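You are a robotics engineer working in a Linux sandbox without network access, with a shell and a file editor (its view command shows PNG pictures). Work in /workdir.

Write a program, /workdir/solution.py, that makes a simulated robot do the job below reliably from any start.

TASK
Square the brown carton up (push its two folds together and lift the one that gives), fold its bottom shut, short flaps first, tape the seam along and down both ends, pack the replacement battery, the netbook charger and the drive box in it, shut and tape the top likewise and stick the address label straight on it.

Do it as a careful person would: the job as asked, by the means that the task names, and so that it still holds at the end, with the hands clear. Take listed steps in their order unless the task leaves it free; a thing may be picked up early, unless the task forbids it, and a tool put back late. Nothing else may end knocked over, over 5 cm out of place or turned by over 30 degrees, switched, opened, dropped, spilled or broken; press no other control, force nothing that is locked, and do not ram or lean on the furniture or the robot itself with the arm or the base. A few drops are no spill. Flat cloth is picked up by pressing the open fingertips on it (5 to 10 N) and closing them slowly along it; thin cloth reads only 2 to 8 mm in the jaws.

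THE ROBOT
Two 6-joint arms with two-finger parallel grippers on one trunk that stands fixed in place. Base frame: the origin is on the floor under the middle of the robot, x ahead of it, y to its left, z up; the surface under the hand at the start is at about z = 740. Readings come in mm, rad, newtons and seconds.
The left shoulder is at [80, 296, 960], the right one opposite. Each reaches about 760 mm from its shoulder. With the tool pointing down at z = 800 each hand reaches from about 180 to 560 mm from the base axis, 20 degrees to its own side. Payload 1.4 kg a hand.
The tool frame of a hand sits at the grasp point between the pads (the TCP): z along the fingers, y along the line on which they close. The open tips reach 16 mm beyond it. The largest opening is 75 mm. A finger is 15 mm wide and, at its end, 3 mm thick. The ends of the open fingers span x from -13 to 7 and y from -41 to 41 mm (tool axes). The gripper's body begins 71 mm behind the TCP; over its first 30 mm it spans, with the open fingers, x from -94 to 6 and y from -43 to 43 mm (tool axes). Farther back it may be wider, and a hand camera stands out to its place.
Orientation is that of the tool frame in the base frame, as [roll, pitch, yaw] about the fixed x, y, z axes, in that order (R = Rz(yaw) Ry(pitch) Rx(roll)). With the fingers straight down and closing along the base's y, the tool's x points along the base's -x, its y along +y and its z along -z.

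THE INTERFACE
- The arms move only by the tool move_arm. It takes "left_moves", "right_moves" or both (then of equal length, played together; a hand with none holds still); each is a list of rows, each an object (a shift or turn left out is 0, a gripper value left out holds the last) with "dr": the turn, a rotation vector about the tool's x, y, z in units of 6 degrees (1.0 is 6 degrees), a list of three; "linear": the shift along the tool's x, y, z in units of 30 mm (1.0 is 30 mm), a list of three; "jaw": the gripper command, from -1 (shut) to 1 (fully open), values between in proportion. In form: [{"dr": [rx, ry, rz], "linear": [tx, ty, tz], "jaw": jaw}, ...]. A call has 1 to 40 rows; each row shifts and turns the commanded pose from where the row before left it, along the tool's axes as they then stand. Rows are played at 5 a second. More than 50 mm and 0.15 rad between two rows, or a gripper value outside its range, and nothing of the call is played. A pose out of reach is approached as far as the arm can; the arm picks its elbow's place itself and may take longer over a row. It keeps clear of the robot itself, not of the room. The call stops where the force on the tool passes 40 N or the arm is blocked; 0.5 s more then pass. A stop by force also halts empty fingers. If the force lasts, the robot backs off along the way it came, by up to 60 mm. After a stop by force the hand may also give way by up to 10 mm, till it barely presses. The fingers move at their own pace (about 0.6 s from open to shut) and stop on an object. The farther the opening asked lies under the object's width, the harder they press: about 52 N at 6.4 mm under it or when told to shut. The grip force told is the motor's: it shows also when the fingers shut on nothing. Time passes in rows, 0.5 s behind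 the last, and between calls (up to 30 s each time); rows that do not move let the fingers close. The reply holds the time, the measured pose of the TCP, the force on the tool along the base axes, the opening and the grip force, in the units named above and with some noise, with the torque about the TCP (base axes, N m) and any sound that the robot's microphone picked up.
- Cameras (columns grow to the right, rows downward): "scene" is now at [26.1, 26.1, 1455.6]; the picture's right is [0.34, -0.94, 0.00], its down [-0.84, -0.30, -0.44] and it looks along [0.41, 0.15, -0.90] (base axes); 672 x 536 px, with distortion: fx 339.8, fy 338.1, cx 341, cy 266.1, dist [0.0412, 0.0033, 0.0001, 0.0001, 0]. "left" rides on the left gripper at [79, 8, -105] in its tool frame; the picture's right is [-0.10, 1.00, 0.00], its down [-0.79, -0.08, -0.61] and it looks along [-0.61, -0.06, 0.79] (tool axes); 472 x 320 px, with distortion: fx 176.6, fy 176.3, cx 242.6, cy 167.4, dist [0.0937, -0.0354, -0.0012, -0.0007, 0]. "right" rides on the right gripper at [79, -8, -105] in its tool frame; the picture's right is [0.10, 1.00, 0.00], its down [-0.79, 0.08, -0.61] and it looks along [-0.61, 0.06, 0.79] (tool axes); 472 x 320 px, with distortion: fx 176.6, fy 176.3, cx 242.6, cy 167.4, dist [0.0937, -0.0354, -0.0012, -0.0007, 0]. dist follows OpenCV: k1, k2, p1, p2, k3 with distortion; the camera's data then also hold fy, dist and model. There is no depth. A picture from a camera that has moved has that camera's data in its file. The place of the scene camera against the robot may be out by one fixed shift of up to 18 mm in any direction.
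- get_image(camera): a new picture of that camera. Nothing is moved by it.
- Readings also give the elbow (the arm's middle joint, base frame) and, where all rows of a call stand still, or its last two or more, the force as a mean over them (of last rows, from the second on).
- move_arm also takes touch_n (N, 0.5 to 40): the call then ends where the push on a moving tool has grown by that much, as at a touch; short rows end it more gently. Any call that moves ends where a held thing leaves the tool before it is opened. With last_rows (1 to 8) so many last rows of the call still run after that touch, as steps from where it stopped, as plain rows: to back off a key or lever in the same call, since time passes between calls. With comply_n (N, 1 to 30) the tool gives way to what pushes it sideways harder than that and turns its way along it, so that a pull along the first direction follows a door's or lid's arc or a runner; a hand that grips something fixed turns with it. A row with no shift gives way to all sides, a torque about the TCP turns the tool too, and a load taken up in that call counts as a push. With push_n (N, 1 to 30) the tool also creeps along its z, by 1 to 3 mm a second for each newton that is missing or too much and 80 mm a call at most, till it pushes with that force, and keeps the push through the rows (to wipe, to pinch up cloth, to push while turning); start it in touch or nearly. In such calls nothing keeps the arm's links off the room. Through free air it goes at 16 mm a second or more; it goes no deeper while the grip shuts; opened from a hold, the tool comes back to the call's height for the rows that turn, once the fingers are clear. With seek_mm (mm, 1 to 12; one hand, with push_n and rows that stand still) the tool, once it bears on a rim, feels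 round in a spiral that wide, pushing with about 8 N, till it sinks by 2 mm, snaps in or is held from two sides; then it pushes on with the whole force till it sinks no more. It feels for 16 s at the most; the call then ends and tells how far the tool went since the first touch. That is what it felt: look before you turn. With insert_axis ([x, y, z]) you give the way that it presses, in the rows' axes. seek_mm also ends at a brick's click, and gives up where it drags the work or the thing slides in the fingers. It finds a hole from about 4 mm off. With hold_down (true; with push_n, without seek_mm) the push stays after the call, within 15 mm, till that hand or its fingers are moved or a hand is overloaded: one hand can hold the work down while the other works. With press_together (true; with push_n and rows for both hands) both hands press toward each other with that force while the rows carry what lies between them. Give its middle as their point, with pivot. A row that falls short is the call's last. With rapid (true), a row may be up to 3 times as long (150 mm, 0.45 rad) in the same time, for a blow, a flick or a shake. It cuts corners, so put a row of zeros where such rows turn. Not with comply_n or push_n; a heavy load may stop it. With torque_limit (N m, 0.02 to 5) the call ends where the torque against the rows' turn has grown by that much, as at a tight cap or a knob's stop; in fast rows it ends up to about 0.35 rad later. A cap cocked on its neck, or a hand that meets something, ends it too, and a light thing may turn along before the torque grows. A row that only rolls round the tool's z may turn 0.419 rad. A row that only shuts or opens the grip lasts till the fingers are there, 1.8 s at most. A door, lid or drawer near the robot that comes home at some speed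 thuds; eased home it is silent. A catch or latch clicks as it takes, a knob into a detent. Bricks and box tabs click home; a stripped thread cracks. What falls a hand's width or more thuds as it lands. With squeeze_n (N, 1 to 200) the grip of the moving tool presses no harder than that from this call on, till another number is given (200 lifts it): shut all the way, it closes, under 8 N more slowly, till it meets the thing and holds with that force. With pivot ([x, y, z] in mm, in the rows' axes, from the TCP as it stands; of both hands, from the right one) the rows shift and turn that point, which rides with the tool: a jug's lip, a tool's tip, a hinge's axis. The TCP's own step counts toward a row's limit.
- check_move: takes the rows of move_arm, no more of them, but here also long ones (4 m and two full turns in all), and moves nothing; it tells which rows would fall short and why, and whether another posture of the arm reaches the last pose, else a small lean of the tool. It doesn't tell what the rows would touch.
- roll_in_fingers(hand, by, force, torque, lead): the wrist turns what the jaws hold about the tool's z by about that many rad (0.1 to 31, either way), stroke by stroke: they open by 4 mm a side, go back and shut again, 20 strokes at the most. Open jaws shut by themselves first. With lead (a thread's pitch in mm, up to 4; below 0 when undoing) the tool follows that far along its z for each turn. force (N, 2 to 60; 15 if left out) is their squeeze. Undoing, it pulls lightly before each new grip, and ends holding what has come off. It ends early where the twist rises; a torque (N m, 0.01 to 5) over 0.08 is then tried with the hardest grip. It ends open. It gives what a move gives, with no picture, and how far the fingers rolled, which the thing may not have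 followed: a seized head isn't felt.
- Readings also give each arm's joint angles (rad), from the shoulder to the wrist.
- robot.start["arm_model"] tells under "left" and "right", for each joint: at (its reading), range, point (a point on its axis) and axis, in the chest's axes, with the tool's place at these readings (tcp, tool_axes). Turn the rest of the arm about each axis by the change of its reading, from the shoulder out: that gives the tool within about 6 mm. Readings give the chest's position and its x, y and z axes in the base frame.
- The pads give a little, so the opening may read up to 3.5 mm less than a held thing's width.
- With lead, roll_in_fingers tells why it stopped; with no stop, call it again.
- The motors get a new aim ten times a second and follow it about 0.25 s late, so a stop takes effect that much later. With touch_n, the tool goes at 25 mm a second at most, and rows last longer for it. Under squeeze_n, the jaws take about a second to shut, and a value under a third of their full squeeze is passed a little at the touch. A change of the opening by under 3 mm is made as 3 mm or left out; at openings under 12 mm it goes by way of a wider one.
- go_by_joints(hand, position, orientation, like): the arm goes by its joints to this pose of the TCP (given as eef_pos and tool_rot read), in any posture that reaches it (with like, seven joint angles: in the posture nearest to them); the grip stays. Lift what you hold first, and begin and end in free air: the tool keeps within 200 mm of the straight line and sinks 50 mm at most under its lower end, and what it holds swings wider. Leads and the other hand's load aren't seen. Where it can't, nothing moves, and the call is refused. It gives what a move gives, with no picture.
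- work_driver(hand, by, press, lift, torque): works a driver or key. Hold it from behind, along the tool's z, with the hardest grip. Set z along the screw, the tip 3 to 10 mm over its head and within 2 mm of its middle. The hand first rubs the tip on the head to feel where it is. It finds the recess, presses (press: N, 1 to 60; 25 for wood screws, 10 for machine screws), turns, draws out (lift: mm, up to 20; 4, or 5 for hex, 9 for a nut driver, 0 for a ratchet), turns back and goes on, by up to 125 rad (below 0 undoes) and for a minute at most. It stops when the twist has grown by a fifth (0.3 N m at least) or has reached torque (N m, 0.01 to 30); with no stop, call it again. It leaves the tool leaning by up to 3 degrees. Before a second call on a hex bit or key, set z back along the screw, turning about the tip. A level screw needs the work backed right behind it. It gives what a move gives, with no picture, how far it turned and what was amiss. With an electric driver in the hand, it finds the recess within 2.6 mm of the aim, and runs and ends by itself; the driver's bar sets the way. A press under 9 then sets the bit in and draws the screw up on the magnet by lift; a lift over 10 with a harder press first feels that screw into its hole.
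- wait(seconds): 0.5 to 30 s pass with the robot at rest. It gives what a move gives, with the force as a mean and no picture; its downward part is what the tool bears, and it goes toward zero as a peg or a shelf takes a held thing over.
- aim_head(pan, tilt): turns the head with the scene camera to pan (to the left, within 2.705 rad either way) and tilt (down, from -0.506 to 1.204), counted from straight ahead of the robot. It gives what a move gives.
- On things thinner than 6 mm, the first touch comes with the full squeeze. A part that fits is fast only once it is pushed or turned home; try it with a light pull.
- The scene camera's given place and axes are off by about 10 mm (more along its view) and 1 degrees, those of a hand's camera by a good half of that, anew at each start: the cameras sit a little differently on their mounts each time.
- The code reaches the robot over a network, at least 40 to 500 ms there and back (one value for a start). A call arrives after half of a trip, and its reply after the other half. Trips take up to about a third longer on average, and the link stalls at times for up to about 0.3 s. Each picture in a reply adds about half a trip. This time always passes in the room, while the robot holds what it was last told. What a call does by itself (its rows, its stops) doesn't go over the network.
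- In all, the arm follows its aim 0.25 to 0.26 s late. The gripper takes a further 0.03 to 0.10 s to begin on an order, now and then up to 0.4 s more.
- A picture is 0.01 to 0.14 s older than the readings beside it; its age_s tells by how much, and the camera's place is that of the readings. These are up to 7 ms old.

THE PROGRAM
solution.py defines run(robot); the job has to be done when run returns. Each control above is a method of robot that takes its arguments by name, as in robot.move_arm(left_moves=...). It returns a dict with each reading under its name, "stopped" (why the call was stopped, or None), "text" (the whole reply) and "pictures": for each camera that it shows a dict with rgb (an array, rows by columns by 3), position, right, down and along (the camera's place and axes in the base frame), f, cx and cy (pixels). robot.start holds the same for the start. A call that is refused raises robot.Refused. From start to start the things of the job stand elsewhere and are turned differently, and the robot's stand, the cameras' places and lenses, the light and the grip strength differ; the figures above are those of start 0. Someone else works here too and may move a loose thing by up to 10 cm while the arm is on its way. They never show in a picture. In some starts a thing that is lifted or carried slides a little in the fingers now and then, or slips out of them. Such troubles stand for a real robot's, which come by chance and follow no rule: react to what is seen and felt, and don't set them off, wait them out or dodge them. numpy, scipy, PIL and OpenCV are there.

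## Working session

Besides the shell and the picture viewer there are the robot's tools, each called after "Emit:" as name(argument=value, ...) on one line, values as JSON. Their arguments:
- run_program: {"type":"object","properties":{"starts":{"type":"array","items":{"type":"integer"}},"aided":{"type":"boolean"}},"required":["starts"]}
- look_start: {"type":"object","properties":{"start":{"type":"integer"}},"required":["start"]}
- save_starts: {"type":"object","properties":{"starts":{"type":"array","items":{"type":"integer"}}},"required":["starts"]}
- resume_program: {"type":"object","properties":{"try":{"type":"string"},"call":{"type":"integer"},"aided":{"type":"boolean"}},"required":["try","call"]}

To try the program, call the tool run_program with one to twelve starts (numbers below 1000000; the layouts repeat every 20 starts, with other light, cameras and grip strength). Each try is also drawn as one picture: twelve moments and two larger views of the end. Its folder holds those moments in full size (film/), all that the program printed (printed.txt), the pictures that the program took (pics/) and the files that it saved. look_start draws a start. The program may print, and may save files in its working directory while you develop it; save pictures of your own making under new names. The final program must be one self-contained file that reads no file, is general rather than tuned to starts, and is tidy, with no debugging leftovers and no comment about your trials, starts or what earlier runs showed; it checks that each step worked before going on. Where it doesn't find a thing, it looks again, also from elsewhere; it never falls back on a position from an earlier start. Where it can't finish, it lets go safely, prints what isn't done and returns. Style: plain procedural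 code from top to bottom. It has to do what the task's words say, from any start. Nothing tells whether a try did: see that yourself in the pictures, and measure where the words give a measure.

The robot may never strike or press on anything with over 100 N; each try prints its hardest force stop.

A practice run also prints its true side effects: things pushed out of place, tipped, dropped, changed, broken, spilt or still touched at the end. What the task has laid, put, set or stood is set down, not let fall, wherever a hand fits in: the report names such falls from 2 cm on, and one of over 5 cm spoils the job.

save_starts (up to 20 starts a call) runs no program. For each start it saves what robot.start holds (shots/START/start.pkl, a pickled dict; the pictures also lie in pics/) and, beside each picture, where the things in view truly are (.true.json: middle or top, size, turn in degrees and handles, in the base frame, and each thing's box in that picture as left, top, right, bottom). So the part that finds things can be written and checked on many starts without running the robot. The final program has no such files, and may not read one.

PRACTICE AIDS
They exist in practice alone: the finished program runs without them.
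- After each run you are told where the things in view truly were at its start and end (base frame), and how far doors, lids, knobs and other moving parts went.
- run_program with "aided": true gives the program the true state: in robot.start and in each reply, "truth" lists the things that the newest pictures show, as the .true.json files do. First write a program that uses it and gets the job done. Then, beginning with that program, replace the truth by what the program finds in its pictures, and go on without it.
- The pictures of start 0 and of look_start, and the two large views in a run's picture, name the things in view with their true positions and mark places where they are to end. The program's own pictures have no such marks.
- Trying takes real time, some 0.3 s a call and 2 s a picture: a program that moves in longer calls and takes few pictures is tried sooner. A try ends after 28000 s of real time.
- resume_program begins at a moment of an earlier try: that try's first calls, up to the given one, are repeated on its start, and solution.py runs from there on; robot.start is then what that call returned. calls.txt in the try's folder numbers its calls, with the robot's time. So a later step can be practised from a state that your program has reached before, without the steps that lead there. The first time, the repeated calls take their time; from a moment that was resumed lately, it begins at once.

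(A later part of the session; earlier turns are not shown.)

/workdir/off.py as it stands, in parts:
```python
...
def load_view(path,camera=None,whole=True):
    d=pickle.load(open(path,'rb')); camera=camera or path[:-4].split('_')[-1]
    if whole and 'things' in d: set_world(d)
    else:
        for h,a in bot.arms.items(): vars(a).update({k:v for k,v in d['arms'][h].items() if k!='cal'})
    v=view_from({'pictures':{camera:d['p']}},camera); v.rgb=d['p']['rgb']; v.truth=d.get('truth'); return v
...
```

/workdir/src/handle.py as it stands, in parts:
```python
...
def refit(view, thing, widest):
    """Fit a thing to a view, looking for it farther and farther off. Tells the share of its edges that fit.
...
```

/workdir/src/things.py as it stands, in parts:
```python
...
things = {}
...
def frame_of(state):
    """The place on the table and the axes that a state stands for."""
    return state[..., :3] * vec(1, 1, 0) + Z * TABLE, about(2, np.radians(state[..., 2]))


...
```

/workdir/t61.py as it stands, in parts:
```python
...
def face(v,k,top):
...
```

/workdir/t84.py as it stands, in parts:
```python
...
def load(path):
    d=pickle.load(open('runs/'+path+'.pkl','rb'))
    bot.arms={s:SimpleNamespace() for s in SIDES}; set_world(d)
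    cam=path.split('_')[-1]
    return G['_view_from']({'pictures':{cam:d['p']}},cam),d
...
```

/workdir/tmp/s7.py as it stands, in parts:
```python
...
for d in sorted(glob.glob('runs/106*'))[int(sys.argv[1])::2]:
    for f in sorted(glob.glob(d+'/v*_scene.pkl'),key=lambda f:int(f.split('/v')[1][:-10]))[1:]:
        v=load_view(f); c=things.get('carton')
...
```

Emit:
run_program(starts=[160,170,166,178,172,173,174,175,176,177,179,190])

```text
start 160: the program ran to its end; ended at 2061 s after 981 calls; force stops 0; side effects: none; picture: runs/107_start160/film.png
truly, at the start (base frame, mm): brown carton middle [264.0, 34.0, 742.0], turned -82.0 degrees; replacement battery middle [210.0, 329.0, 749.0], turned 90.0 degrees; brown carton inside top [225.0, 28.0, 813.0], turned -82.0 degrees; netbook charger middle [510.0, 138.0, 754.0], turned -58.0 degrees; drive box middle [352.0, 397.0, 751.0], turned 164.0 degrees; address label middle [607.0, -85.0, 815.0], turned -101.0 degrees; brown carton back wall middle [284.0, -105.0, 751.0], turned to 178.0 degrees (shut 90.0, open 0.0); brown carton back bottom flap middle [203.0, -116.0, 751.0], turned to 0.0 degrees (shut 90.0, open 0.0); brown carton back top flap middle [364.0, -93.0, 751.0], turned to 0.0 degrees (shut 90.0, open 0.0); brown carton front bottom flap middle [184.0, 22.0, 742.0], turned to 0.0 degrees (shut 90.0, open 0.0); brown carton left wall middle [259.0, 74.0, 748.0], turned to 2.0 degrees (shut 90.0, open 0.0); brown carton front top flap middle [345.0, 45.0, 742.0], turned to 0.0 degrees (shut 90.0, open 0.0); brown carton left bottom flap middle [182.0, 63.0, 748.0], turned to 0.0 degrees (shut 90.0, open 0.0); brown carton left top flap middle [335.0, 85.0, 748.0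], turned to 0.0 degrees (shut 90.0, open 0.0); red tape gun middle [401.0, -272.0, 769.0], turned 11.0 degrees; label feeder middle [633.0, -89.0, 777.0], turned -101.0 degrees
truly, at the end (base frame, mm): brown carton middle [413.0, 10.0, 787.0], turned 166.0 degrees; address label middle [427.0, 63.0, 835.0], turned -104.0 degrees; folded blue t-shirt middle [313.0, -630.0, 771.0], turned -89.0 degrees; folded grey t-shirt middle [305.0, -638.0, 750.0], turned -91.0 degrees
truly, parts that move: brown carton back wall turns from 90 (shut) to 0 (open) degrees: 178 at the start, 45 to 178 on the way, 91.8 at the end; brown carton back bottom flap turns from 90 (shut) to 0 (open) degrees: 0 at the start, -9.9 to 90.4 on the way, 90 at the end; brown carton back top flap turns from 90 (shut) to 0 (open) degrees: 0 at the start, -7.7 to 90.4 on the way, 90.2 at the end; brown carton front bottom flap turns from 90 (shut) to 0 (open) degrees: 0 at the start, -0.7 to 90.4 on the way, 90 at the end; brown carton left wall turns from 90 (shut) to 0 (open) degrees: 2 at the start, 2 to 135 on the way, 88.2 at the end; brown carton front top flap turns from 90 (shut) to 0 (open) degrees: 0 at the start, -1 to 90.3 on the way, 90.3 at the end; brown carton left bottom flap turns from 90 (shut) to 0 (open) degrees: 0 at the start, -0.8 to 149.7 on the way, 89.7 at the end; brown carton left top flap turns from 90 (shut) to 0 (open) degrees: 0 at the start, -2.8 to 146.7 on the way, 90 at the end
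131 Trouble: the drive box slipped out of the hand
767 Trouble: a long flap did not go down
981 The carton is done

start 170: the program ran to its end; ended at 2289 s after 979 calls; force stops 0; side effects: none; picture: runs/107_start170/film.png
truly, at the start (base frame, mm): brown carton middle [390.0, 67.0, 742.0], turned -78.0 degrees; replacement battery middle [450.0, 335.0, 749.0], turned -80.0 degrees; brown carton inside top [352.0, 58.0, 813.0], turned -78.0 degrees; netbook charger middle [314.0, 295.0, 754.0], turned 126.0 degrees; drive box middle [581.0, 272.0, 751.0], turned -164.0 degrees; address label middle [601.0, -11.0, 815.0], turned -78.0 degrees; brown carton back bottom flap middle [341.0, -87.0, 751.0], turned to 0.0 degrees (shut 90.0, open 0.0); brown carton front bottom flap middle [311.0, 49.0, 742.0], turned to 0.0 degrees (shut 90.0, open 0.0); brown carton back wall middle [420.0, -70.0, 751.0], turned to 178.0 degrees (shut 90.0, open 0.0); brown carton left bottom flap middle [306.0, 89.0, 748.0], turned to 0.0 degrees (shut 90.0, open 0.0); brown carton left wall middle [382.0, 106.0, 748.0], turned to 2.0 degrees (shut 90.0, open 0.0); brown carton back top flap middle [500.0, -52.0, 751.0], turned to 0.0 degrees (shut 90.0, open 0.0); brown carton front top flap middle [470.0, 84.0, 742.0], turned to 0.0 degrees (shut 90.0, open 0.0); brown carton left top flap middle [457.0, 123.0, 748.0], turned to 0.0 degrees (shut 90.0, open 0.0); label feeder middle [626.0, -5.0, 777.0], turned -78.0 degrees; red tape gun middle [541.0, -311.0, 769.0], turned -10.0 degrees
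truly, at the end (base frame, mm): brown carton middle [438.0, 208.0, 787.0], turned -5.0 degrees; address label middle [431.0, 168.0, 836.0], turned -95.0 degrees; folded blue t-shirt middle [413.0, -630.0, 771.0], turned -89.0 degrees; folded grey t-shirt middle [405.0, -638.0, 750.0], turned -91.0 degrees
truly, parts that move: brown carton back bottom flap turns from 90 (shut) to 0 (open) degrees: 0 at the start, -10.5 to 90.4 on the way, 90 at the end; brown carton front bottom flap turns from 90 (shut) to 0 (open) degrees: 0 at the start, -2.2 to 90.4 on the way, 90 at the end; brown carton back wall turns from 90 (shut) to 0 (open) degrees: 178 at the start, 45 to 178 on the way, 92.1 at the end; brown carton left bottom flap turns from 90 (shut) to 0 (open) degrees: 0 at the start, 0 to 149.1 on the way, 89.7 at the end; brown carton left wall turns from 90 (shut) to 0 (open) degrees: 2 at the start, 2 to 135 on the way, 87.9 at the end; brown carton back top flap turns from 90 (shut) to 0 (open) degrees: 0 at the start, -9.5 to 90.4 on the way, 90.2 at the end; brown carton front top flap turns from 90 (shut) to 0 (open) degrees: 0 at the start, -0.2 to 90.3 on the way, 90.3 at the end; brown carton left top flap turns from 90 (shut) to 0 (open) degrees: 0 at the start, -2.8 to 146.8 on the way, 90 at the end
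979 The carton is done

start 166: the program ran to its end; ended at 2195 s after 977 calls; force stops 0; side effects: none; picture: runs/107_start166/film.png
truly, at the start (base frame, mm): brown carton middle [403.0, -139.0, 742.0], turned -86.0 degrees; replacement battery middle [514.0, 214.0, 749.0], turned -147.0 degrees; brown carton inside top [364.0, -142.0, 813.0], turned -86.0 degrees; netbook charger middle [635.0, -60.0, 754.0], turned -18.0 degrees; drive box middle [589.0, 70.0, 751.0], turned 74.0 degrees; address label middle [612.0, -298.0, 815.0], turned -111.0 degrees; brown carton back bottom flap middle [333.0, -285.0, 751.0], turned to 0.0 degrees (shut 90.0, open 0.0); brown carton front bottom flap middle [322.0, -146.0, 742.0], turned to 0.0 degrees (shut 90.0, open 0.0); brown carton back wall middle [414.0, -279.0, 751.0], turned to 178.0 degrees (shut 90.0, open 0.0); brown carton left bottom flap middle [323.0, -105.0, 748.0], turned to 0.0 degrees (shut 90.0, open 0.0); brown carton left wall middle [400.0, -99.0, 748.0], turned to 2.0 degrees (shut 90.0, open 0.0); brown carton back top flap middle [495.0, -272.0, 751.0], turned to 0.0 degrees (shut 90.0, open 0.0); brown carton front top flap middle [484.0, -133.0, 742.0], turned to 0.0 degrees (shut 90.0, open 0.0); brown carton left top flap middle [477.0, -93.0, 748.0], turned to 0.0 degrees (shut 90.0, open 0.0); label feeder middle [636.0, -308.0, 777.0], turned -111.0 degrees; red tape gun middle [488.0, -522.0, 769.0], turned 16.0 degrees
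truly, at the end (base frame, mm): brown carton middle [414.0, -56.0, 787.0], turned 166.0 degrees; address label middle [424.0, -12.0, 835.0], turned -105.0 degrees
truly, parts that move: brown carton back bottom flap turns from 90 (shut) to 0 (open) degrees: 0 at the start, -9.1 to 90.4 on the way, 90 at the end; brown carton front bottom flap turns from 90 (shut) to 0 (open) degrees: 0 at the start, -0.4 to 90.4 on the way, 90 at the end; brown carton back wall turns from 90 (shut) to 0 (open) degrees: 178 at the start, 45 to 178 on the way, 92 at the end; brown carton left bottom flap turns from 90 (shut) to 0 (open) degrees: 0 at the start, 0 to 150.3 on the way, 89.7 at the end; brown carton left wall turns from 90 (shut) to 0 (open) degrees: 2 at the start, 2 to 135 on the way, 88 at the end; brown carton back top flap turns from 90 (shut) to 0 (open) degrees: 0 at the start, -1.3 to 90.3 on the way, 90.2 at the end; brown carton front top flap turns from 90 (shut) to 0 (open) degrees: 0 at the start, -15.6 to 90.4 on the way, 90.3 at the end; brown carton left top flap turns from 90 (shut) to 0 (open) degrees: 0 at the start, -1.4 to 138.3 on the way, 90 at the end
977 The carton is done

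start 178: the program ran to its end; ended at 2873 s after 1192 calls; force stops 0; side effects: none; picture: runs/107_start178/film.png
truly, at the start (base frame, mm): brown carton middle [379.0, -128.0, 742.0], turned -85.0 degrees; replacement battery middle [358.0, 147.0, 749.0], turned 107.0 degrees; brown carton inside top [339.0, -132.0, 813.0], turned -85.0 degrees; netbook charger middle [515.0, 52.0, 754.0], turned -170.0 degrees; drive box middle [621.0, -40.0, 751.0], turned -24.0 degrees; address label middle [668.0, -279.0, 815.0], turned -112.0 degrees; brown carton back bottom flap middle [310.0, -275.0, 751.0], turned to 0.0 degrees (shut 90.0, open 0.0); brown carton back wall middle [391.0, -268.0, 751.0], turned to 178.0 degrees (shut 90.0, open 0.0); brown carton front bottom flap middle [298.0, -135.0, 742.0], turned to 0.0 degrees (shut 90.0, open 0.0); brown carton left bottom flap middle [298.0, -95.0, 748.0], turned to 0.0 degrees (shut 90.0, open 0.0); brown carton back top flap middle [472.0, -261.0, 751.0], turned to 0.0 degrees (shut 90.0, open 0.0); brown carton left wall middle [375.0, -88.0, 748.0], turned to 2.0 degrees (shut 90.0, open 0.0); brown carton front top flap middle [460.0, -121.0, 742.0], turned to 0.0 degrees (shut 90.0, open 0.0); brown carton left top flap middle [453.0, -82.0, 748.0], turned to 0.0 degrees (shut 90.0, open 0.0); red tape gun middle [485.0, -521.0, 769.0], turned 18.0 degrees; label feeder middle [692.0, -289.0, 777.0], turned -112.0 degrees
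truly, at the end (base frame, mm): brown carton middle [413.0, 14.0, 787.0], turned 166.0 degrees; address label middle [423.0, 60.0, 835.0], turned -104.0 degrees
truly, parts that move: brown carton back bottom flap turns from 90 (shut) to 0 (open) degrees: 0 at the start, -11.5 to 90.4 on the way, 90 at the end; brown carton back wall turns from 90 (shut) to 0 (open) degrees: 178 at the start, 45 to 178 on the way, 91.7 at the end; brown carton front bottom flap turns from 90 (shut) to 0 (open) degrees: 0 at the start, -3.8 to 90.4 on the way, 90 at the end; brown carton left bottom flap turns from 90 (shut) to 0 (open) degrees: 0 at the start, -1.9 to 150.7 on the way, 89.7 at the end; brown carton back top flap turns from 90 (shut) to 0 (open) degrees: 0 at the start, -8.2 to 90.3 on the way, 90.2 at the end; brown carton left wall turns from 90 (shut) to 0 (open) degrees: 2 at the start, 2 to 135 on the way, 88.3 at the end; brown carton front top flap turns from 90 (shut) to 0 (open) degrees: 0 at the start, -1.1 to 90.4 on the way, 90.3 at the end; brown carton left top flap turns from 90 (shut) to 0 (open) degrees: 0 at the start, -6 to 146.7 on the way, 90 at the end
978 Trouble: the tape gun ran off its way
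1191 The carton is done

start 172: the program ran to its end; ended at 2312 s after 1011 calls; force stops 0; side effects: none; picture: runs/107_start172/film.png
truly, at the start (base frame, mm): brown carton middle [286.0, 37.0, 742.0], turned -103.0 degrees; replacement battery middle [292.0, 344.0, 749.0], turned 177.0 degrees; brown carton inside top [248.0, 46.0, 813.0], turned -103.0 degrees; netbook charger middle [341.0, 240.0, 754.0], turned -108.0 degrees; drive box middle [503.0, 83.0, 751.0], turned 93.0 degrees; address label middle [524.0, -120.0, 815.0], turned -107.0 degrees; brown carton back wall middle [256.0, -99.0, 751.0], turned to 178.0 degrees (shut 90.0, open 0.0); brown carton back top flap middle [335.0, -117.0, 751.0], turned to 0.0 degrees (shut 90.0, open 0.0); brown carton back bottom flap middle [176.0, -81.0, 751.0], turned to 0.0 degrees (shut 90.0, open 0.0); brown carton left wall middle [295.0, 77.0, 748.0], turned to 2.0 degrees (shut 90.0, open 0.0); brown carton front top flap middle [366.0, 20.0, 742.0], turned to 0.0 degrees (shut 90.0, open 0.0); brown carton front bottom flap middle [207.0, 55.0, 742.0], turned to 0.0 degrees (shut 90.0, open 0.0); brown carton left top flap middle [371.0, 60.0, 748.0], turned to 0.0 degrees (shut 90.0, open 0.0); brown carton left bottom flap middle [220.0, 94.0, 748.0], turned to 0.0 degrees (shut 90.0, open 0.0); label feeder middle [549.0, -128.0, 777.0], turned -107.0 degrees; red tape gun middle [363.0, -343.0, 769.0], turned -2.0 degrees
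truly, at the end (base frame, mm): brown carton middle [415.0, 116.0, 787.0], turned -2.0 degrees; address label middle [418.0, 69.0, 835.0], turned -92.0 degrees; folded blue t-shirt middle [313.0, -630.0, 771.0], turned -89.0 degrees; folded grey t-shirt middle [305.0, -638.0, 750.0], turned -91.0 degrees
truly, parts that move: brown carton back wall turns from 90 (shut) to 0 (open) degrees: 178 at the start, 45 to 178 on the way, 89.6 at the end; brown carton back top flap turns from 90 (shut) to 0 (open) degrees: 0 at the start, -4.7 to 90.3 on the way, 90.2 at the end; brown carton back bottom flap turns from 90 (shut) to 0 (open) degrees: 0 at the start, -11 to 90.4 on the way, 90 at the end; brown carton left wall turns from 90 (shut) to 0 (open) degrees: 2 at the start, 2 to 135 on the way, 90.4 at the end; brown carton front top flap turns from 90 (shut) to 0 (open) degrees: 0 at the start, -0.9 to 90.4 on the way, 90.3 at the end; brown carton front bottom flap turns from 90 (shut) to 0 (open) degrees: 0 at the start, 0 to 90.4 on the way, 90 at the end; brown carton left top flap turns from 90 (shut) to 0 (open) degrees: 0 at the start, -1.5 to 146.7 on the way, 90 at the end; brown carton left bottom flap turns from 90 (shut) to 0 (open) degrees: 0 at the start, -2.5 to 149.8 on the way, 89.7 at the end
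1011 The carton is done

start 173: the program ran to its end; ended at 2243 s after 957 calls; force stops 0; side effects: none; picture: runs/107_start173/film.png
truly, at the start (base frame, mm): replacement battery middle [371.0, 324.0, 749.0], turned 168.0 degrees; brown carton inside top [211.0, 94.0, 813.0], turned -74.0 degrees; netbook charger middle [498.0, 48.0, 754.0], turned 109.0 degrees; drive box middle [515.0, 206.0, 751.0], turned 175.0 degrees; address label middle [506.0, -178.0, 815.0], turned -98.0 degrees; brown carton back wall middle [287.0, -30.0, 751.0], turned to 178.0 degrees (shut 90.0, open 0.0); brown carton back bottom flap middle [209.0, -52.0, 751.0], turned to 0.0 degrees (shut 90.0, open 0.0); brown carton back top flap middle [366.0, -8.0, 751.0], turned to 0.0 degrees (shut 90.0, open 0.0); brown carton left top flap middle [313.0, 165.0, 748.0], turned to 0.0 degrees (shut 90.0, open 0.0); brown carton front bottom flap middle [171.0, 83.0, 742.0], turned to 0.0 degrees (shut 90.0, open 0.0); brown carton left wall middle [238.0, 144.0, 748.0], turned to 2.0 degrees (shut 90.0, open 0.0); brown carton front top flap middle [328.0, 127.0, 742.0], turned to 0.0 degrees (shut 90.0, open 0.0); brown carton left bottom flap middle [164.0, 122.0, 748.0], turned to 0.0 degrees (shut 90.0, open 0.0); label feeder middle [531.0, -182.0, 777.0], turned -98.0 degrees; red tape gun middle [460.0, -357.0, 769.0], turned 2.0 degrees; carton leaflet middle [699.0, 118.0, 873.0], turned -92.0 degrees
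truly, at the end (base frame, mm): brown carton middle [415.0, 102.0, 787.0], turned -10.0 degrees; address label middle [401.0, 55.0, 836.0], turned -100.0 degrees; folded blue t-shirt middle [313.0, -680.0, 771.0], turned -89.0 degrees; folded grey t-shirt middle [305.0, -688.0, 750.0], turned -91.0 degrees
truly, parts that move: brown carton back wall turns from 90 (shut) to 0 (open) degrees: 178 at the start, 45 to 178 on the way, 91.4 at the end; brown carton back bottom flap turns from 90 (shut) to 0 (open) degrees: 0 at the start, -12.8 to 90.4 on the way, 90 at the end; brown carton back top flap turns from 90 (shut) to 0 (open) degrees: 0 at the start, -12 to 90.3 on the way, 90.2 at the end; brown carton left top flap turns from 90 (shut) to 0 (open) degrees: 0 at the start, -11.3 to 139.1 on the way, 90 at the end; brown carton front bottom flap turns from 90 (shut) to 0 (open) degrees: 0 at the start, -1.5 to 90.3 on the way, 90 at the end; brown carton left wall turns from 90 (shut) to 0 (open) degrees: 2 at the start, 2 to 135 on the way, 88.6 at the end; brown carton front top flap turns from 90 (shut) to 0 (open) degrees: 0 at the start, -2.1 to 90.4 on the way, 90.3 at the end; brown carton left bottom flap turns from 90 (shut) to 0 (open) degrees: 0 at the start, -1 to 149.9 on the way, 89.7 at the end
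957 The carton is done

start 174: the program ran to its end; ended at 2248 s after 973 calls; force stops 0; side effects: none; picture: runs/107_start174/film.png
truly, at the start (base frame, mm): brown carton middle [320.0, 70.0, 742.0], turned -90.0 degrees; replacement battery middle [511.0, 298.0, 749.0], turned -144.0 degrees; brown carton inside top [280.0, 70.0, 813.0], turned -90.0 degrees; netbook charger middle [235.0, 308.0, 754.0], turned 162.0 degrees; drive box middle [510.0, 169.0, 751.0], turned -165.0 degrees; address label middle [550.0, -90.0, 815.0], turned -90.0 degrees; brown carton back bottom flap middle [239.0, -70.0, 751.0], turned to 0.0 degrees (shut 90.0, open 0.0); brown carton back wall middle [320.0, -70.0, 751.0], turned to 178.0 degrees (shut 90.0, open 0.0); brown carton front bottom flap middle [239.0, 70.0, 742.0], turned to 0.0 degrees (shut 90.0, open 0.0); brown carton left bottom flap middle [243.0, 110.0, 748.0], turned to 0.0 degrees (shut 90.0, open 0.0); brown carton back top flap middle [401.0, -70.0, 751.0], turned to 0.0 degrees (shut 90.0, open 0.0); brown carton left wall middle [320.0, 110.0, 748.0], turned to 2.0 degrees (shut 90.0, open 0.0); brown carton front top flap middle [401.0, 70.0, 742.0], turned to 0.0 degrees (shut 90.0, open 0.0); brown carton left top flap middle [397.0, 110.0, 748.0], turned to 0.0 degrees (shut 90.0, open 0.0); red tape gun middle [364.0, -306.0, 769.0], turned 10.0 degrees; label feeder middle [576.0, -90.0, 777.0], turned -90.0 degrees
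truly, at the end (base frame, mm): brown carton middle [446.0, 182.0, 787.0], turned -11.0 degrees; address label middle [429.0, 93.0, 835.0], turned -101.0 degrees; folded blue t-shirt middle [313.0, -630.0, 771.0], turned -89.0 degrees; folded grey t-shirt middle [305.0, -638.0, 750.0], turned -91.0 degrees
truly, parts that move: brown carton back bottom flap turns from 90 (shut) to 0 (open) degrees: 0 at the start, -9.2 to 90.4 on the way, 90 at the end; brown carton back wall turns from 90 (shut) to 0 (open) degrees: 178 at the start, 45 to 178 on the way, 92 at the end; brown carton front bottom flap turns from 90 (shut) to 0 (open) degrees: 0 at the start, -0.8 to 90.4 on the way, 90 at the end; brown carton left bottom flap turns from 90 (shut) to 0 (open) degrees: 0 at the start, -4.1 to 149.4 on the way, 89.7 at the end; brown carton back top flap turns from 90 (shut) to 0 (open) degrees: 0 at the start, -10.7 to 90.4 on the way, 90.3 at the end; brown carton left wall turns from 90 (shut) to 0 (open) degrees: 2 at the start, 2 to 135 on the way, 88 at the end; brown carton front top flap turns from 90 (shut) to 0 (open) degrees: 0 at the start, -0.8 to 90.3 on the way, 90.2 at the end; brown carton left top flap turns from 90 (shut) to 0 (open) degrees: 0 at the start, -2.2 to 146.7 on the way, 90 at the end
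852 Trouble: the gun slipped out of the hand
871 Trouble: the gun slipped out of the hand
973 The carton is done

start 175: the program ran to its end; ended at 2326 s after 982 calls; force stops 0; side effects: none; picture: runs/107_start175/film.png
truly, at the start (base frame, mm): brown carton middle [450.0, -11.0, 742.0], turned -76.0 degrees; replacement battery middle [418.0, 206.0, 749.0], turned -160.0 degrees; brown carton inside top [412.0, -20.0, 813.0], turned -76.0 degrees; netbook charger middle [306.0, 412.0, 754.0], turned -66.0 degrees; drive box middle [632.0, 93.0, 751.0], turned 71.0 degrees; address label middle [698.0, -142.0, 815.0], turned -93.0 degrees; brown carton front bottom flap middle [371.0, -30.0, 742.0], turned to 0.0 degrees (shut 90.0, open 0.0); brown carton left bottom flap middle [366.0, 10.0, 748.0], turned to 0.0 degrees (shut 90.0, open 0.0); brown carton back bottom flap middle [404.0, -166.0, 751.0], turned to 0.0 degrees (shut 90.0, open 0.0); brown carton left wall middle [441.0, 28.0, 748.0], turned to 2.0 degrees (shut 90.0, open 0.0); brown carton left top flap middle [516.0, 46.0, 748.0], turned to 0.0 degrees (shut 90.0, open 0.0); brown carton back wall middle [483.0, -147.0, 751.0], turned to 178.0 degrees (shut 90.0, open 0.0); brown carton front top flap middle [530.0, 8.0, 742.0], turned to 0.0 degrees (shut 90.0, open 0.0); red tape gun middle [438.0, -338.0, 769.0], turned 11.0 degrees; brown carton back top flap middle [562.0, -128.0, 751.0], turned to 0.0 degrees (shut 90.0, open 0.0)
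truly, at the end (base frame, mm): brown carton middle [404.0, 9.0, 787.0], turned 166.0 degrees; address label middle [415.0, 55.0, 835.0], turned -105.0 degrees; folded blue t-shirt middle [413.0, -680.0, 771.0], turned -89.0 degrees; folded grey t-shirt middle [405.0, -688.0, 750.0], turned -91.0 degrees
truly, parts that move: brown carton front bottom flap turns from 90 (shut) to 0 (open) degrees: 0 at the start, -0.3 to 90.4 on the way, 90 at the end; brown carton left bottom flap turns from 90 (shut) to 0 (open) degrees: 0 at the start, -1.5 to 148.8 on the way, 89.7 at the end; brown carton back bottom flap turns from 90 (shut) to 0 (open) degrees: 0 at the start, -12.4 to 90.3 on the way, 90 at the end; brown carton left wall turns from 90 (shut) to 0 (open) degrees: 2 at the start, 2 to 135 on the way, 88.1 at the end; brown carton left top flap turns from 90 (shut) to 0 (open) degrees: 0 at the start, -10.8 to 146.7 on the way, 90 at the end; brown carton back wall turns from 90 (shut) to 0 (open) degrees: 178 at the start, 45 to 178 on the way, 91.9 at the end; brown carton front top flap turns from 90 (shut) to 0 (open) degrees: 0 at the start, -1.9 to 90.4 on the way, 90.3 at the end; brown carton back top flap turns from 90 (shut) to 0 (open) degrees: 0 at the start, -9.9 to 90.3 on the way, 90.2 at the end
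982 The carton is done

start 176: the program ran to its end; ended at 2309 s after 1028 calls; force stops 0; side effects: none; picture: runs/107_start176/film.png
truly, at the start (base frame, mm): replacement battery middle [551.0, 205.0, 749.0], turned -134.0 degrees; brown carton inside top [313.0, -78.0, 813.0], turned -89.0 degrees; netbook charger middle [356.0, 208.0, 754.0], turned -80.0 degrees; drive box middle [559.0, -105.0, 751.0], turned -162.0 degrees; address label middle [652.0, -252.0, 815.0], turned -109.0 degrees; brown carton back bottom flap middle [274.0, -218.0, 751.0], turned to 0.0 degrees (shut 90.0, open 0.0); brown carton back wall middle [355.0, -217.0, 751.0], turned to 178.0 degrees (shut 90.0, open 0.0); brown carton front bottom flap middle [272.0, -78.0, 742.0], turned to 0.0 degrees (shut 90.0, open 0.0); brown carton left bottom flap middle [275.0, -38.0, 748.0], turned to 0.0 degrees (shut 90.0, open 0.0); brown carton left wall middle [352.0, -37.0, 748.0], turned to 2.0 degrees (shut 90.0, open 0.0); brown carton back top flap middle [437.0, -215.0, 751.0], turned to 0.0 degrees (shut 90.0, open 0.0); brown carton front top flap middle [434.0, -75.0, 742.0], turned to 0.0 degrees (shut 90.0, open 0.0); brown carton left top flap middle [430.0, -35.0, 748.0], turned to 0.0 degrees (shut 90.0, open 0.0)
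truly, at the end (base frame, mm): brown carton middle [430.0, 110.0, 787.0], turned -13.0 degrees; address label middle [407.0, 17.0, 835.0], turned -103.0 degrees; folded blue t-shirt middle [413.0, -780.0, 771.0], turned -89.0 degrees
truly, parts that move: brown carton back bottom flap turns from 90 (shut) to 0 (open) degrees: 0 at the start, -8.1 to 90.3 on the way, 90 at the end; brown carton back wall turns from 90 (shut) to 0 (open) degrees: 178 at the start, 45 to 178 on the way, 92.2 at the end; brown carton front bottom flap turns from 90 (shut) to 0 (open) degrees: 0 at the start, -0.9 to 90.4 on the way, 90 at the end; brown carton left bottom flap turns from 90 (shut) to 0 (open) degrees: 0 at the start, 0 to 150.1 on the way, 89.7 at the end; brown carton left wall turns from 90 (shut) to 0 (open) degrees: 2 at the start, 2 to 135 on the way, 87.8 at the end; brown carton back top flap turns from 90 (shut) to 0 (open) degrees: 0 at the start, -6.6 to 90.4 on the way, 90.3 at the end; brown carton front top flap turns from 90 (shut) to 0 (open) degrees: 0 at the start, -1 to 90.3 on the way, 90.2 at the end; brown carton left top flap turns from 90 (shut) to 0 (open) degrees: 0 at the start, -5.6 to 146.8 on the way, 90 at the end
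1028 The carton is done

start 177: the program ran to its end; ended at 2105 s after 986 calls; force stops 0; side effects: none; picture: runs/107_start177/film.png
truly, at the start (base frame, mm): brown carton middle [370.0, -80.0, 742.0], turned -90.0 degrees; replacement battery middle [327.0, 221.0, 749.0], turned 169.0 degrees; brown carton inside top [330.0, -80.0, 813.0], turned -90.0 degrees; netbook charger middle [532.0, -115.0, 754.0], turned 102.0 degrees; drive box middle [537.0, 171.0, 751.0], turned 152.0 degrees; address label middle [600.0, -240.0, 815.0], turned -90.0 degrees; red tape gun middle [414.0, -456.0, 769.0], turned 10.0 degrees; brown carton right bottom flap middle [293.0, -260.0, 744.0], turned to -0.0 degrees (shut 90.0, open 0.0); brown carton back bottom flap middle [289.0, -220.0, 751.0], turned to 0.0 degrees (shut 90.0, open 0.0); brown carton back wall middle [370.0, -220.0, 751.0], turned to 178.0 degrees (shut 90.0, open 0.0); folded blue t-shirt middle [363.0, -780.0, 771.0], turned -89.0 degrees; folded grey t-shirt middle [355.0, -788.0, 750.0], turned -91.0 degrees; brown carton back top flap middle [451.0, -220.0, 751.0], turned to 0.0 degrees (shut 90.0, open 0.0)
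truly, at the end (base frame, mm): brown carton middle [427.0, 122.0, 787.0], turned -16.0 degrees; address label middle [408.0, 33.0, 835.0], turned -106.0 degrees; folded blue t-shirt middle [363.0, -780.0, 771.0], turned -89.0 degrees; red tape gun middle [412.0, -455.0, 769.0], turned 10.0 degrees; folded grey t-shirt middle [355.0, -788.0, 750.0], turned -91.0 degrees
truly, parts that move: brown carton right bottom flap turns from 90 (shut) to 0 (open) degrees: -0 at the start, -1.5 to 149.5 on the way, 89.7 at the end; brown carton back bottom flap turns from 90 (shut) to 0 (open) degrees: 0 at the start, -11.8 to 90.4 on the way, 90 at the end; brown carton back wall turns from 90 (shut) to 0 (open) degrees: 178 at the start, 45 to 178 on the way, 92 at the end; brown carton back top flap turns from 90 (shut) to 0 (open) degrees: 0 at the start, -10.1 to 90.3 on the way, 90.3 at the end; brown carton left wall turns from 90 (shut) to 0 (open) degrees: 2 at the start, 2 to 135 on the way, 88 at the end; brown carton left bottom flap turns from 90 (shut) to 0 (open) degrees: 0 at the start, 0 to 150 on the way, 89.7 at the end; brown carton left top flap turns from 90 (shut) to 0 (open) degrees: 0 at the start, -10.9 to 146.7 on the way, 90 at the end; brown carton front bottom flap turns from 90 (shut) to 0 (open) degrees: 0 at the start, -1.2 to 90.4 on the way, 90 at the end
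642 Trouble: the hand does not get past the carton's flaps
986 The carton is done

start 179: the program ran to its end; ended at 2384 s after 983 calls; force stops 0; side effects: none; picture: runs/107_start179/film.png
truly, at the start (base frame, mm): brown carton middle [392.0, -122.0, 742.0], turned -81.0 degrees; replacement battery middle [401.0, 237.0, 749.0], turned -82.0 degrees; brown carton inside top [353.0, -128.0, 813.0], turned -81.0 degrees; netbook charger middle [274.0, 152.0, 754.0], turned 131.0 degrees; drive box middle [547.0, 57.0, 751.0], turned 140.0 degrees; address label middle [567.0, -260.0, 815.0], turned -86.0 degrees; brown carton left bottom flap middle [309.0, -94.0, 748.0], turned to 0.0 degrees (shut 90.0, open 0.0); brown carton front bottom flap middle [312.0, -134.0, 742.0], turned to 0.0 degrees (shut 90.0, open 0.0); brown carton left wall middle [386.0, -82.0, 748.0], turned to 2.0 degrees (shut 90.0, open 0.0); brown carton back bottom flap middle [334.0, -273.0, 751.0], turned to 0.0 degrees (shut 90.0, open 0.0); brown carton back wall middle [414.0, -260.0, 751.0], turned to 178.0 degrees (shut 90.0, open 0.0); brown carton left top flap middle [462.0, -70.0, 748.0], turned to 0.0 degrees (shut 90.0, open 0.0); brown carton front top flap middle [472.0, -109.0, 742.0], turned to 0.0 degrees (shut 90.0, open 0.0); brown carton back top flap middle [494.0, -247.0, 751.0], turned to 0.0 degrees (shut 90.0, open 0.0); label feeder middle [593.0, -258.0, 777.0], turned -86.0 degrees; red tape gun middle [431.0, -497.0, 769.0], turned 11.0 degrees
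truly, at the end (base frame, mm): brown carton middle [412.0, 14.0, 787.0], turned 164.0 degrees; address label middle [427.0, 64.0, 835.0], turned -106.0 degrees; red tape gun middle [432.0, -499.0, 769.0], turned 11.0 degrees; folded blue t-shirt middle [363.0, -780.0, 771.0], turned -89.0 degrees; folded grey t-shirt middle [355.0, -788.0, 750.0], turned -91.0 degrees
truly, parts that move: brown carton left bottom flap turns from 90 (shut) to 0 (open) degrees: 0 at the start, -0.2 to 149.8 on the way, 89.7 at the end; brown carton front bottom flap turns from 90 (shut) to 0 (open) degrees: 0 at the start, -1.6 to 90.4 on the way, 90 at the end; brown carton left wall turns from 90 (shut) to 0 (open) degrees: 2 at the start, 2 to 135 on the way, 88 at the end; brown carton back bottom flap turns from 90 (shut) to 0 (open) degrees: 0 at the start, -7.1 to 90.3 on the way, 90 at the end; brown carton back wall turns from 90 (shut) to 0 (open) degrees: 178 at the start, 45 to 178 on the way, 92 at the end; brown carton left top flap turns from 90 (shut) to 0 (open) degrees: 0 at the start, -1.4 to 146.7 on the way, 90 at the end; brown carton front top flap turns from 90 (shut) to 0 (open) degrees: 0 at the start, -1.4 to 90.4 on the way, 90.3 at the end; brown carton back top flap turns from 90 (shut) to 0 (open) degrees: 0 at the start, -8.9 to 90.3 on the way, 90.2 at the end
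983 The carton is done

start 190: the program ran to its end; ended at 2225 s after 936 calls; force stops 0; side effects: none; picture: runs/107_start190/film.png
truly, at the start (base frame, mm): brown carton middle [390.0, 67.0, 742.0], turned -78.0 degrees; replacement battery middle [450.0, 335.0, 749.0], turned -80.0 degrees; brown carton inside top [352.0, 58.0, 813.0], turned -78.0 degrees; netbook charger middle [314.0, 295.0, 754.0], turned 126.0 degrees; drive box middle [581.0, 272.0, 751.0], turned -164.0 degrees; address label middle [601.0, -11.0, 815.0], turned -78.0 degrees; brown carton left wall middle [382.0, 106.0, 748.0], turned to 2.0 degrees (shut 90.0, open 0.0); brown carton left bottom flap middle [306.0, 89.0, 748.0], turned to 0.0 degrees (shut 90.0, open 0.0); folded blue t-shirt middle [413.0, -630.0, 771.0], turned -89.0 degrees; brown carton left top flap middle [457.0, 123.0, 748.0], turned to 0.0 degrees (shut 90.0, open 0.0); red tape gun middle [541.0, -311.0, 769.0], turned -10.0 degrees; folded grey t-shirt middle [405.0, -638.0, 750.0], turned -91.0 degrees; brown carton right bottom flap middle [353.0, -126.0, 744.0], turned to -0.0 degrees (shut 90.0, open 0.0); brown carton front bottom flap middle [311.0, 49.0, 742.0], turned to 0.0 degrees (shut 90.0, open 0.0); brown carton front top flap middle [470.0, 84.0, 742.0], turned to 0.0 degrees (shut 90.0, open 0.0); brown carton back bottom flap middle [341.0, -87.0, 751.0], turned to 0.0 degrees (shut 90.0, open 0.0)
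truly, at the end (base frame, mm): brown carton middle [408.0, 184.0, 787.0], turned -4.0 degrees; address label middle [397.0, 92.0, 835.0], turned -92.0 degrees; folded blue t-shirt middle [413.0, -630.0, 771.0], turned -89.0 degrees; folded grey t-shirt middle [405.0, -638.0, 750.0], turned -91.0 degrees
truly, parts that move: brown carton left wall turns from 90 (shut) to 0 (open) degrees: 2 at the start, 2 to 135 on the way, 88 at the end; brown carton left bottom flap turns from 90 (shut) to 0 (open) degrees: 0 at the start, -1.9 to 149.5 on the way, 89.7 at the end; brown carton left top flap turns from 90 (shut) to 0 (open) degrees: 0 at the start, -1.7 to 146.7 on the way, 90 at the end; brown carton right bottom flap turns from 90 (shut) to 0 (open) degrees: -0 at the start, -0 to 150.5 on the way, 89.7 at the end; brown carton front bottom flap turns from 90 (shut) to 0 (open) degrees: 0 at the start, -1.5 to 90.4 on the way, 90 at the end; brown carton front top flap turns from 90 (shut) to 0 (open) degrees: 0 at the start, -0.5 to 90.3 on the way, 90.2 at the end; brown carton back bottom flap turns from 90 (shut) to 0 (open) degrees: 0 at the start, -9.8 to 90.4 on the way, 90 at the end; brown carton right wall turns from 90 (shut) to 0 (open) degrees: 2 at the start, 2 to 135 on the way, 87.4 at the end
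936 The carton is done
```

View /workdir/runs/107_start190/film.png

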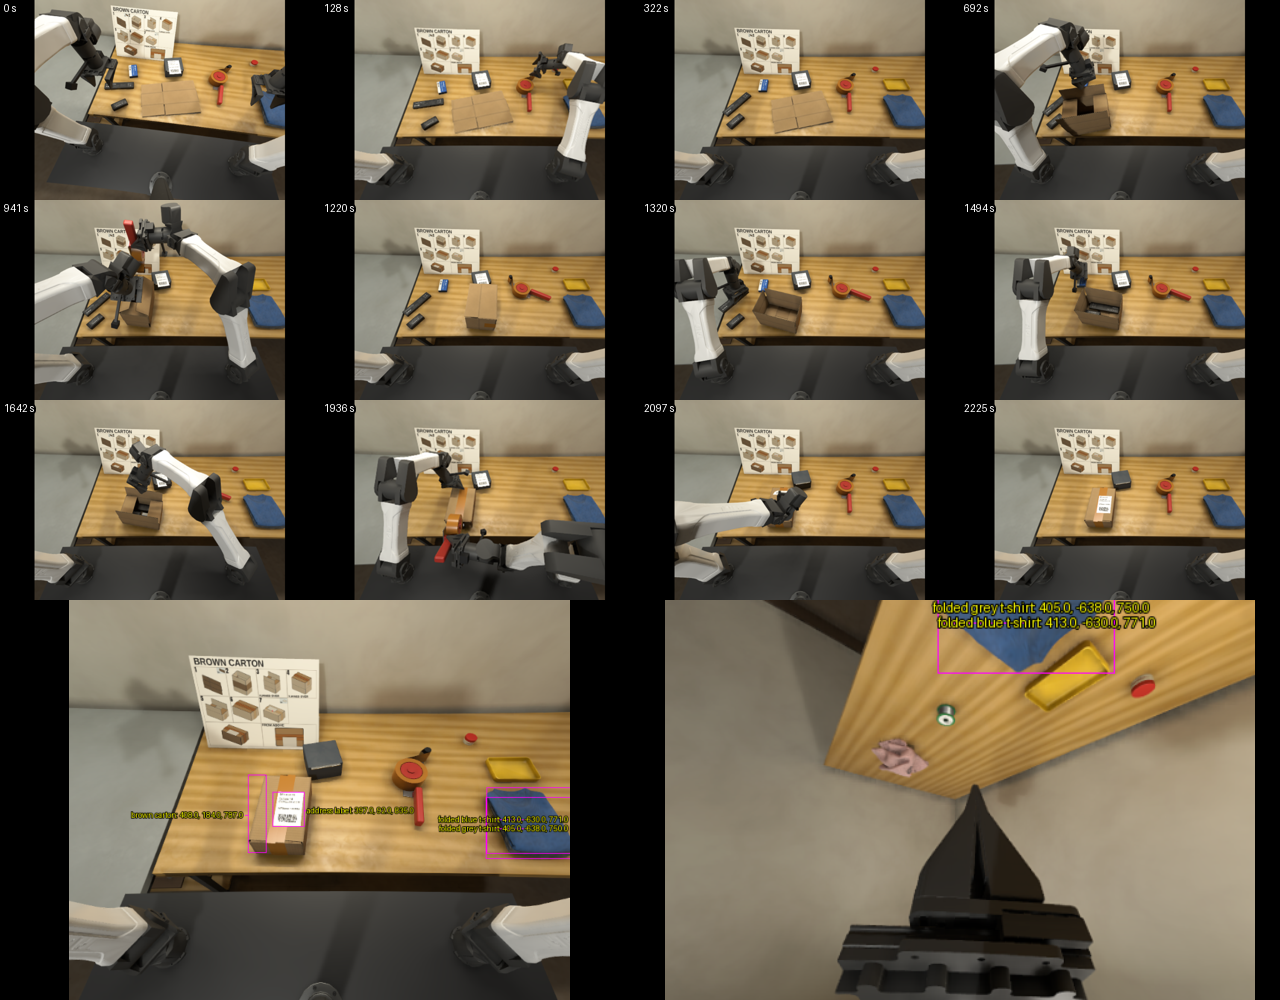

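```bash
cd /workdir; cat t61.py; grep -n "===== 13" -A60 runs/107_start178/log.txt | cut -c1-150 | head -75
```

```text
exec(open('off.py').read())
def face(v,k,top):
    o,F=frame_of(things['carton'].state)
    if k==0:
        xs,ys=np.meshgrid(np.arange(-125,125,.5),np.arange(80,-80,-.5)); P=o+np.dstack([xs,ys,xs*0+top])@F.T
    else:
        ys,zs=np.meshgrid(np.arange(-80,80,.5),np.arange(top+15,top-145,-.5)); P=o+np.dstack([ys*0+113*k,ys*k,zs])@F.T
    im=sample(v.rgb[:,:,::-1].copy(),project(v,camera_pose(v),P)); im=cv2.convertScaleAbs(im,alpha=150/np.median(im[100:220,40:120].max(-1)))
    if k:
        for z in range(0,130,10): cv2.line(im,(0,(15+z)*2),(20 if z%50==0 else 10,(15+z)*2),(255,255,255))
    return im
if __name__=='__main__':
  rows=[]
  for f in sys.argv[1:]:
    v=load_view(f); t=things['carton']
    if callable(t.model): t=new_thing('carton',*t.state[:3],model=taped(t.state[3]))
    top=164 if max(p[0][2] for p in t.model)>120 else 97
    refit(v,t,35); k=1 if frame_of(t.state)[1][0,0]<0 else -1
    rows.append(np.hstack([face(v,0,top),face(v,k,top)]))
  cv2.imwrite('tmp/m.png',np.vstack([np.hstack(rows[i:i+2]) for i in range(0,len(rows),2)]))
191:===== 13 tape the top t 2225.4
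192-  [932] refit gun right 0.60 [ 478.9 -535.    35.8]
193-  [936] take gun right True 21.9
194-  [943] refit carton scene 0.59 [425.5  78.7 165.8  94.   81.8  87.3  45.6  48.8  -1.3]
195-  [949] STOP stopped in row 6 (right hand): the arm was blocked; the commanded pose is now the measured one
196-  [952] settle r [2. 2. 7.]
197-  [958] grip_seen gun [ 3.  0. -1.] [-0.  4. -0.]
198-  [963] heard: rip
199-  [964] heard: snap, rip
200-  [966] STOP stopped in row 7 (right hand): the arm was blocked; the commanded pose is now the measured one
201-  [969] STOP stopped in row 12 (right hand): the arm was blocked; the commanded pose is now the measured one
202-  [974] heard: rip
203-  [975] STOP stopped in row 9 (right hand): the arm was blocked; the commanded pose is now the measured one
204-Trouble: the tape gun ran off its way
205-  [980] STOP stopped in row 11 (right hand): the arm was blocked; the commanded pose is now the measured one
206-  [984] heard: snap
207-  [987] grip_seen gun [0. 0. 0.] [0. 0. 0.]
208-  [993] set_down r [ 1. -2.  2.]
209-  [996] refit gun right 0.55 [ 492.9 -530.    35.4]
210-  [996] locate gun right 15 [ 492.9 -530.    35.4]
211-  [996] put_down right [ 478.9 -535.    35.8]
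212-  [1001] tell_apart [425.8  78.  165.1  94.   90.   90.   88.9  88.4  -1. ]
213-  [1012] take gun right True 21.9
214-  [1029] grip_seen gun [-5.  0. -2.] [-0.  1.  0.]
215-  [1034] heard: rip
216-  [1035] heard: rip
217-  [1038] STOP stopped in row 12 (right hand): the arm was blocked; the commanded pose is now the measured one
218-  [1043] heard: rip
219-  [1044] heard: rip
220-  [1044] run_roller [-0. -4.  5.] [2. 2. 0.] r [-0.  2.  5.]
221-  [1048] heard: rip
222-  [1049] heard: rip
223-  [1050] heard: rip, rip
224-  [1051] heard: rip, rip
225-  [1051] run_roller [-3. -4.  5.] [2. 8. 0.] r [1. 2. 6.]
226-  [1057] heard: rip
227-  [1058] heard: rip
228-  [1060] STOP stopped in row 9 (right hand): the arm was blocked; the commanded pose is now the measured one
229-  [1066] heard: rip
230-  [1067] heard: rip
231-  [1068] heard: rip, snap, rip
232-  [1070] STOP stopped in row 11 (right hand): the arm was blocked; the commanded pose is now the measured one
233-  [1072] heard: snap
234-  [1074] STOP stopped in row 12 (right hand): the arm was blocked; the commanded pose is now the measured one
235-  [1076] run_roller [-1. -1.  2.] [ 2. 10.  4.] r [-1. -0.  0.]
236-  [1082] grip_seen gun [ 1. -0. -6.] [-0.  4.  0.]
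237-  [1086] settle r [ 3. -3.  7.]
238-  [1089] set_down r [ 1. -3.  5.]
239-  [1092] refit gun right 0.56 [ 489.9 -532.8   34.6]
240-  [1092] put_down right [ 491.  -530.1   35.2]
241-#1095 done
242-== checkpoint 14 call 1095
243-===== 14 put the tape gun back t 2659.7
244-  [1107] take gun right True 21.9
245-  [1111] grip_seen gun [ 1.  0. -4.] [ 0. -1.  0.]
246-  [1114] settle r [-5.  2. -3.]
247-  [1117] set_down r [-2.  1. -2.]
248-  [1120] refit gun right 0.47 [ 493.9 -527.1   17.1]
249-  [1120] put_down right [ 486.  -530.1   16.9]
250-#1120 done
251-== checkpoint 15 call 1120
```

```bash
cd /workdir; export OMP_NUM_THREADS=1 OPENBLAS_NUM_THREADS=1; cat > t94.py <<'EOF'
"""t94.py RUN CK: rectified top + near wall at the last scene view before a checkpoint, for all starts of a run"""
__name__='x'; exec(open('t61.py').read())
rows=[]
for d in sorted(glob.glob(f'runs/{sys.argv[1]}_start*')):
    try: n=pickle.load(open(f'{d}/ck_{sys.argv[2]}.pkl','rb'))['n']
    except Exception: continue
    f=max((f for f in glob.glob(d+'/v*_scene.pkl') if int(f.split('/v')[1][:-10])<=n),key=lambda f:int(f.split('/v')[1][:-10]))
    v=load_view(f); t=things['carton']
    top=164 if max(p[0][2] for p in t.model)>120 else 97
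    refit(v,t,35); k=1 if frame_of(t.state)[1][0,0]<0 else -1
    im=cv2.resize(np.hstack([face(v,0,top),face(v,k,top)]),None,fx=.62,fy=.62,interpolation=cv2.INTER_AREA); cv2.putText(im,d[-3:],(3,14),0,.5,(255,255,0)); rows.append(im)
while len(rows)%3: rows.append(rows[0]*0)
cv2.imwrite(sys.argv[3],np.vstack([np.hstack(rows[i:i+3]) for i in range(0,len(rows),3)]))
EOF
(python t94.py 107 8 tmp/m1.png >/dev/null & python t94.py 107 16 tmp/m2.png > /dev/null; wait)
```

```text
(no output)
```

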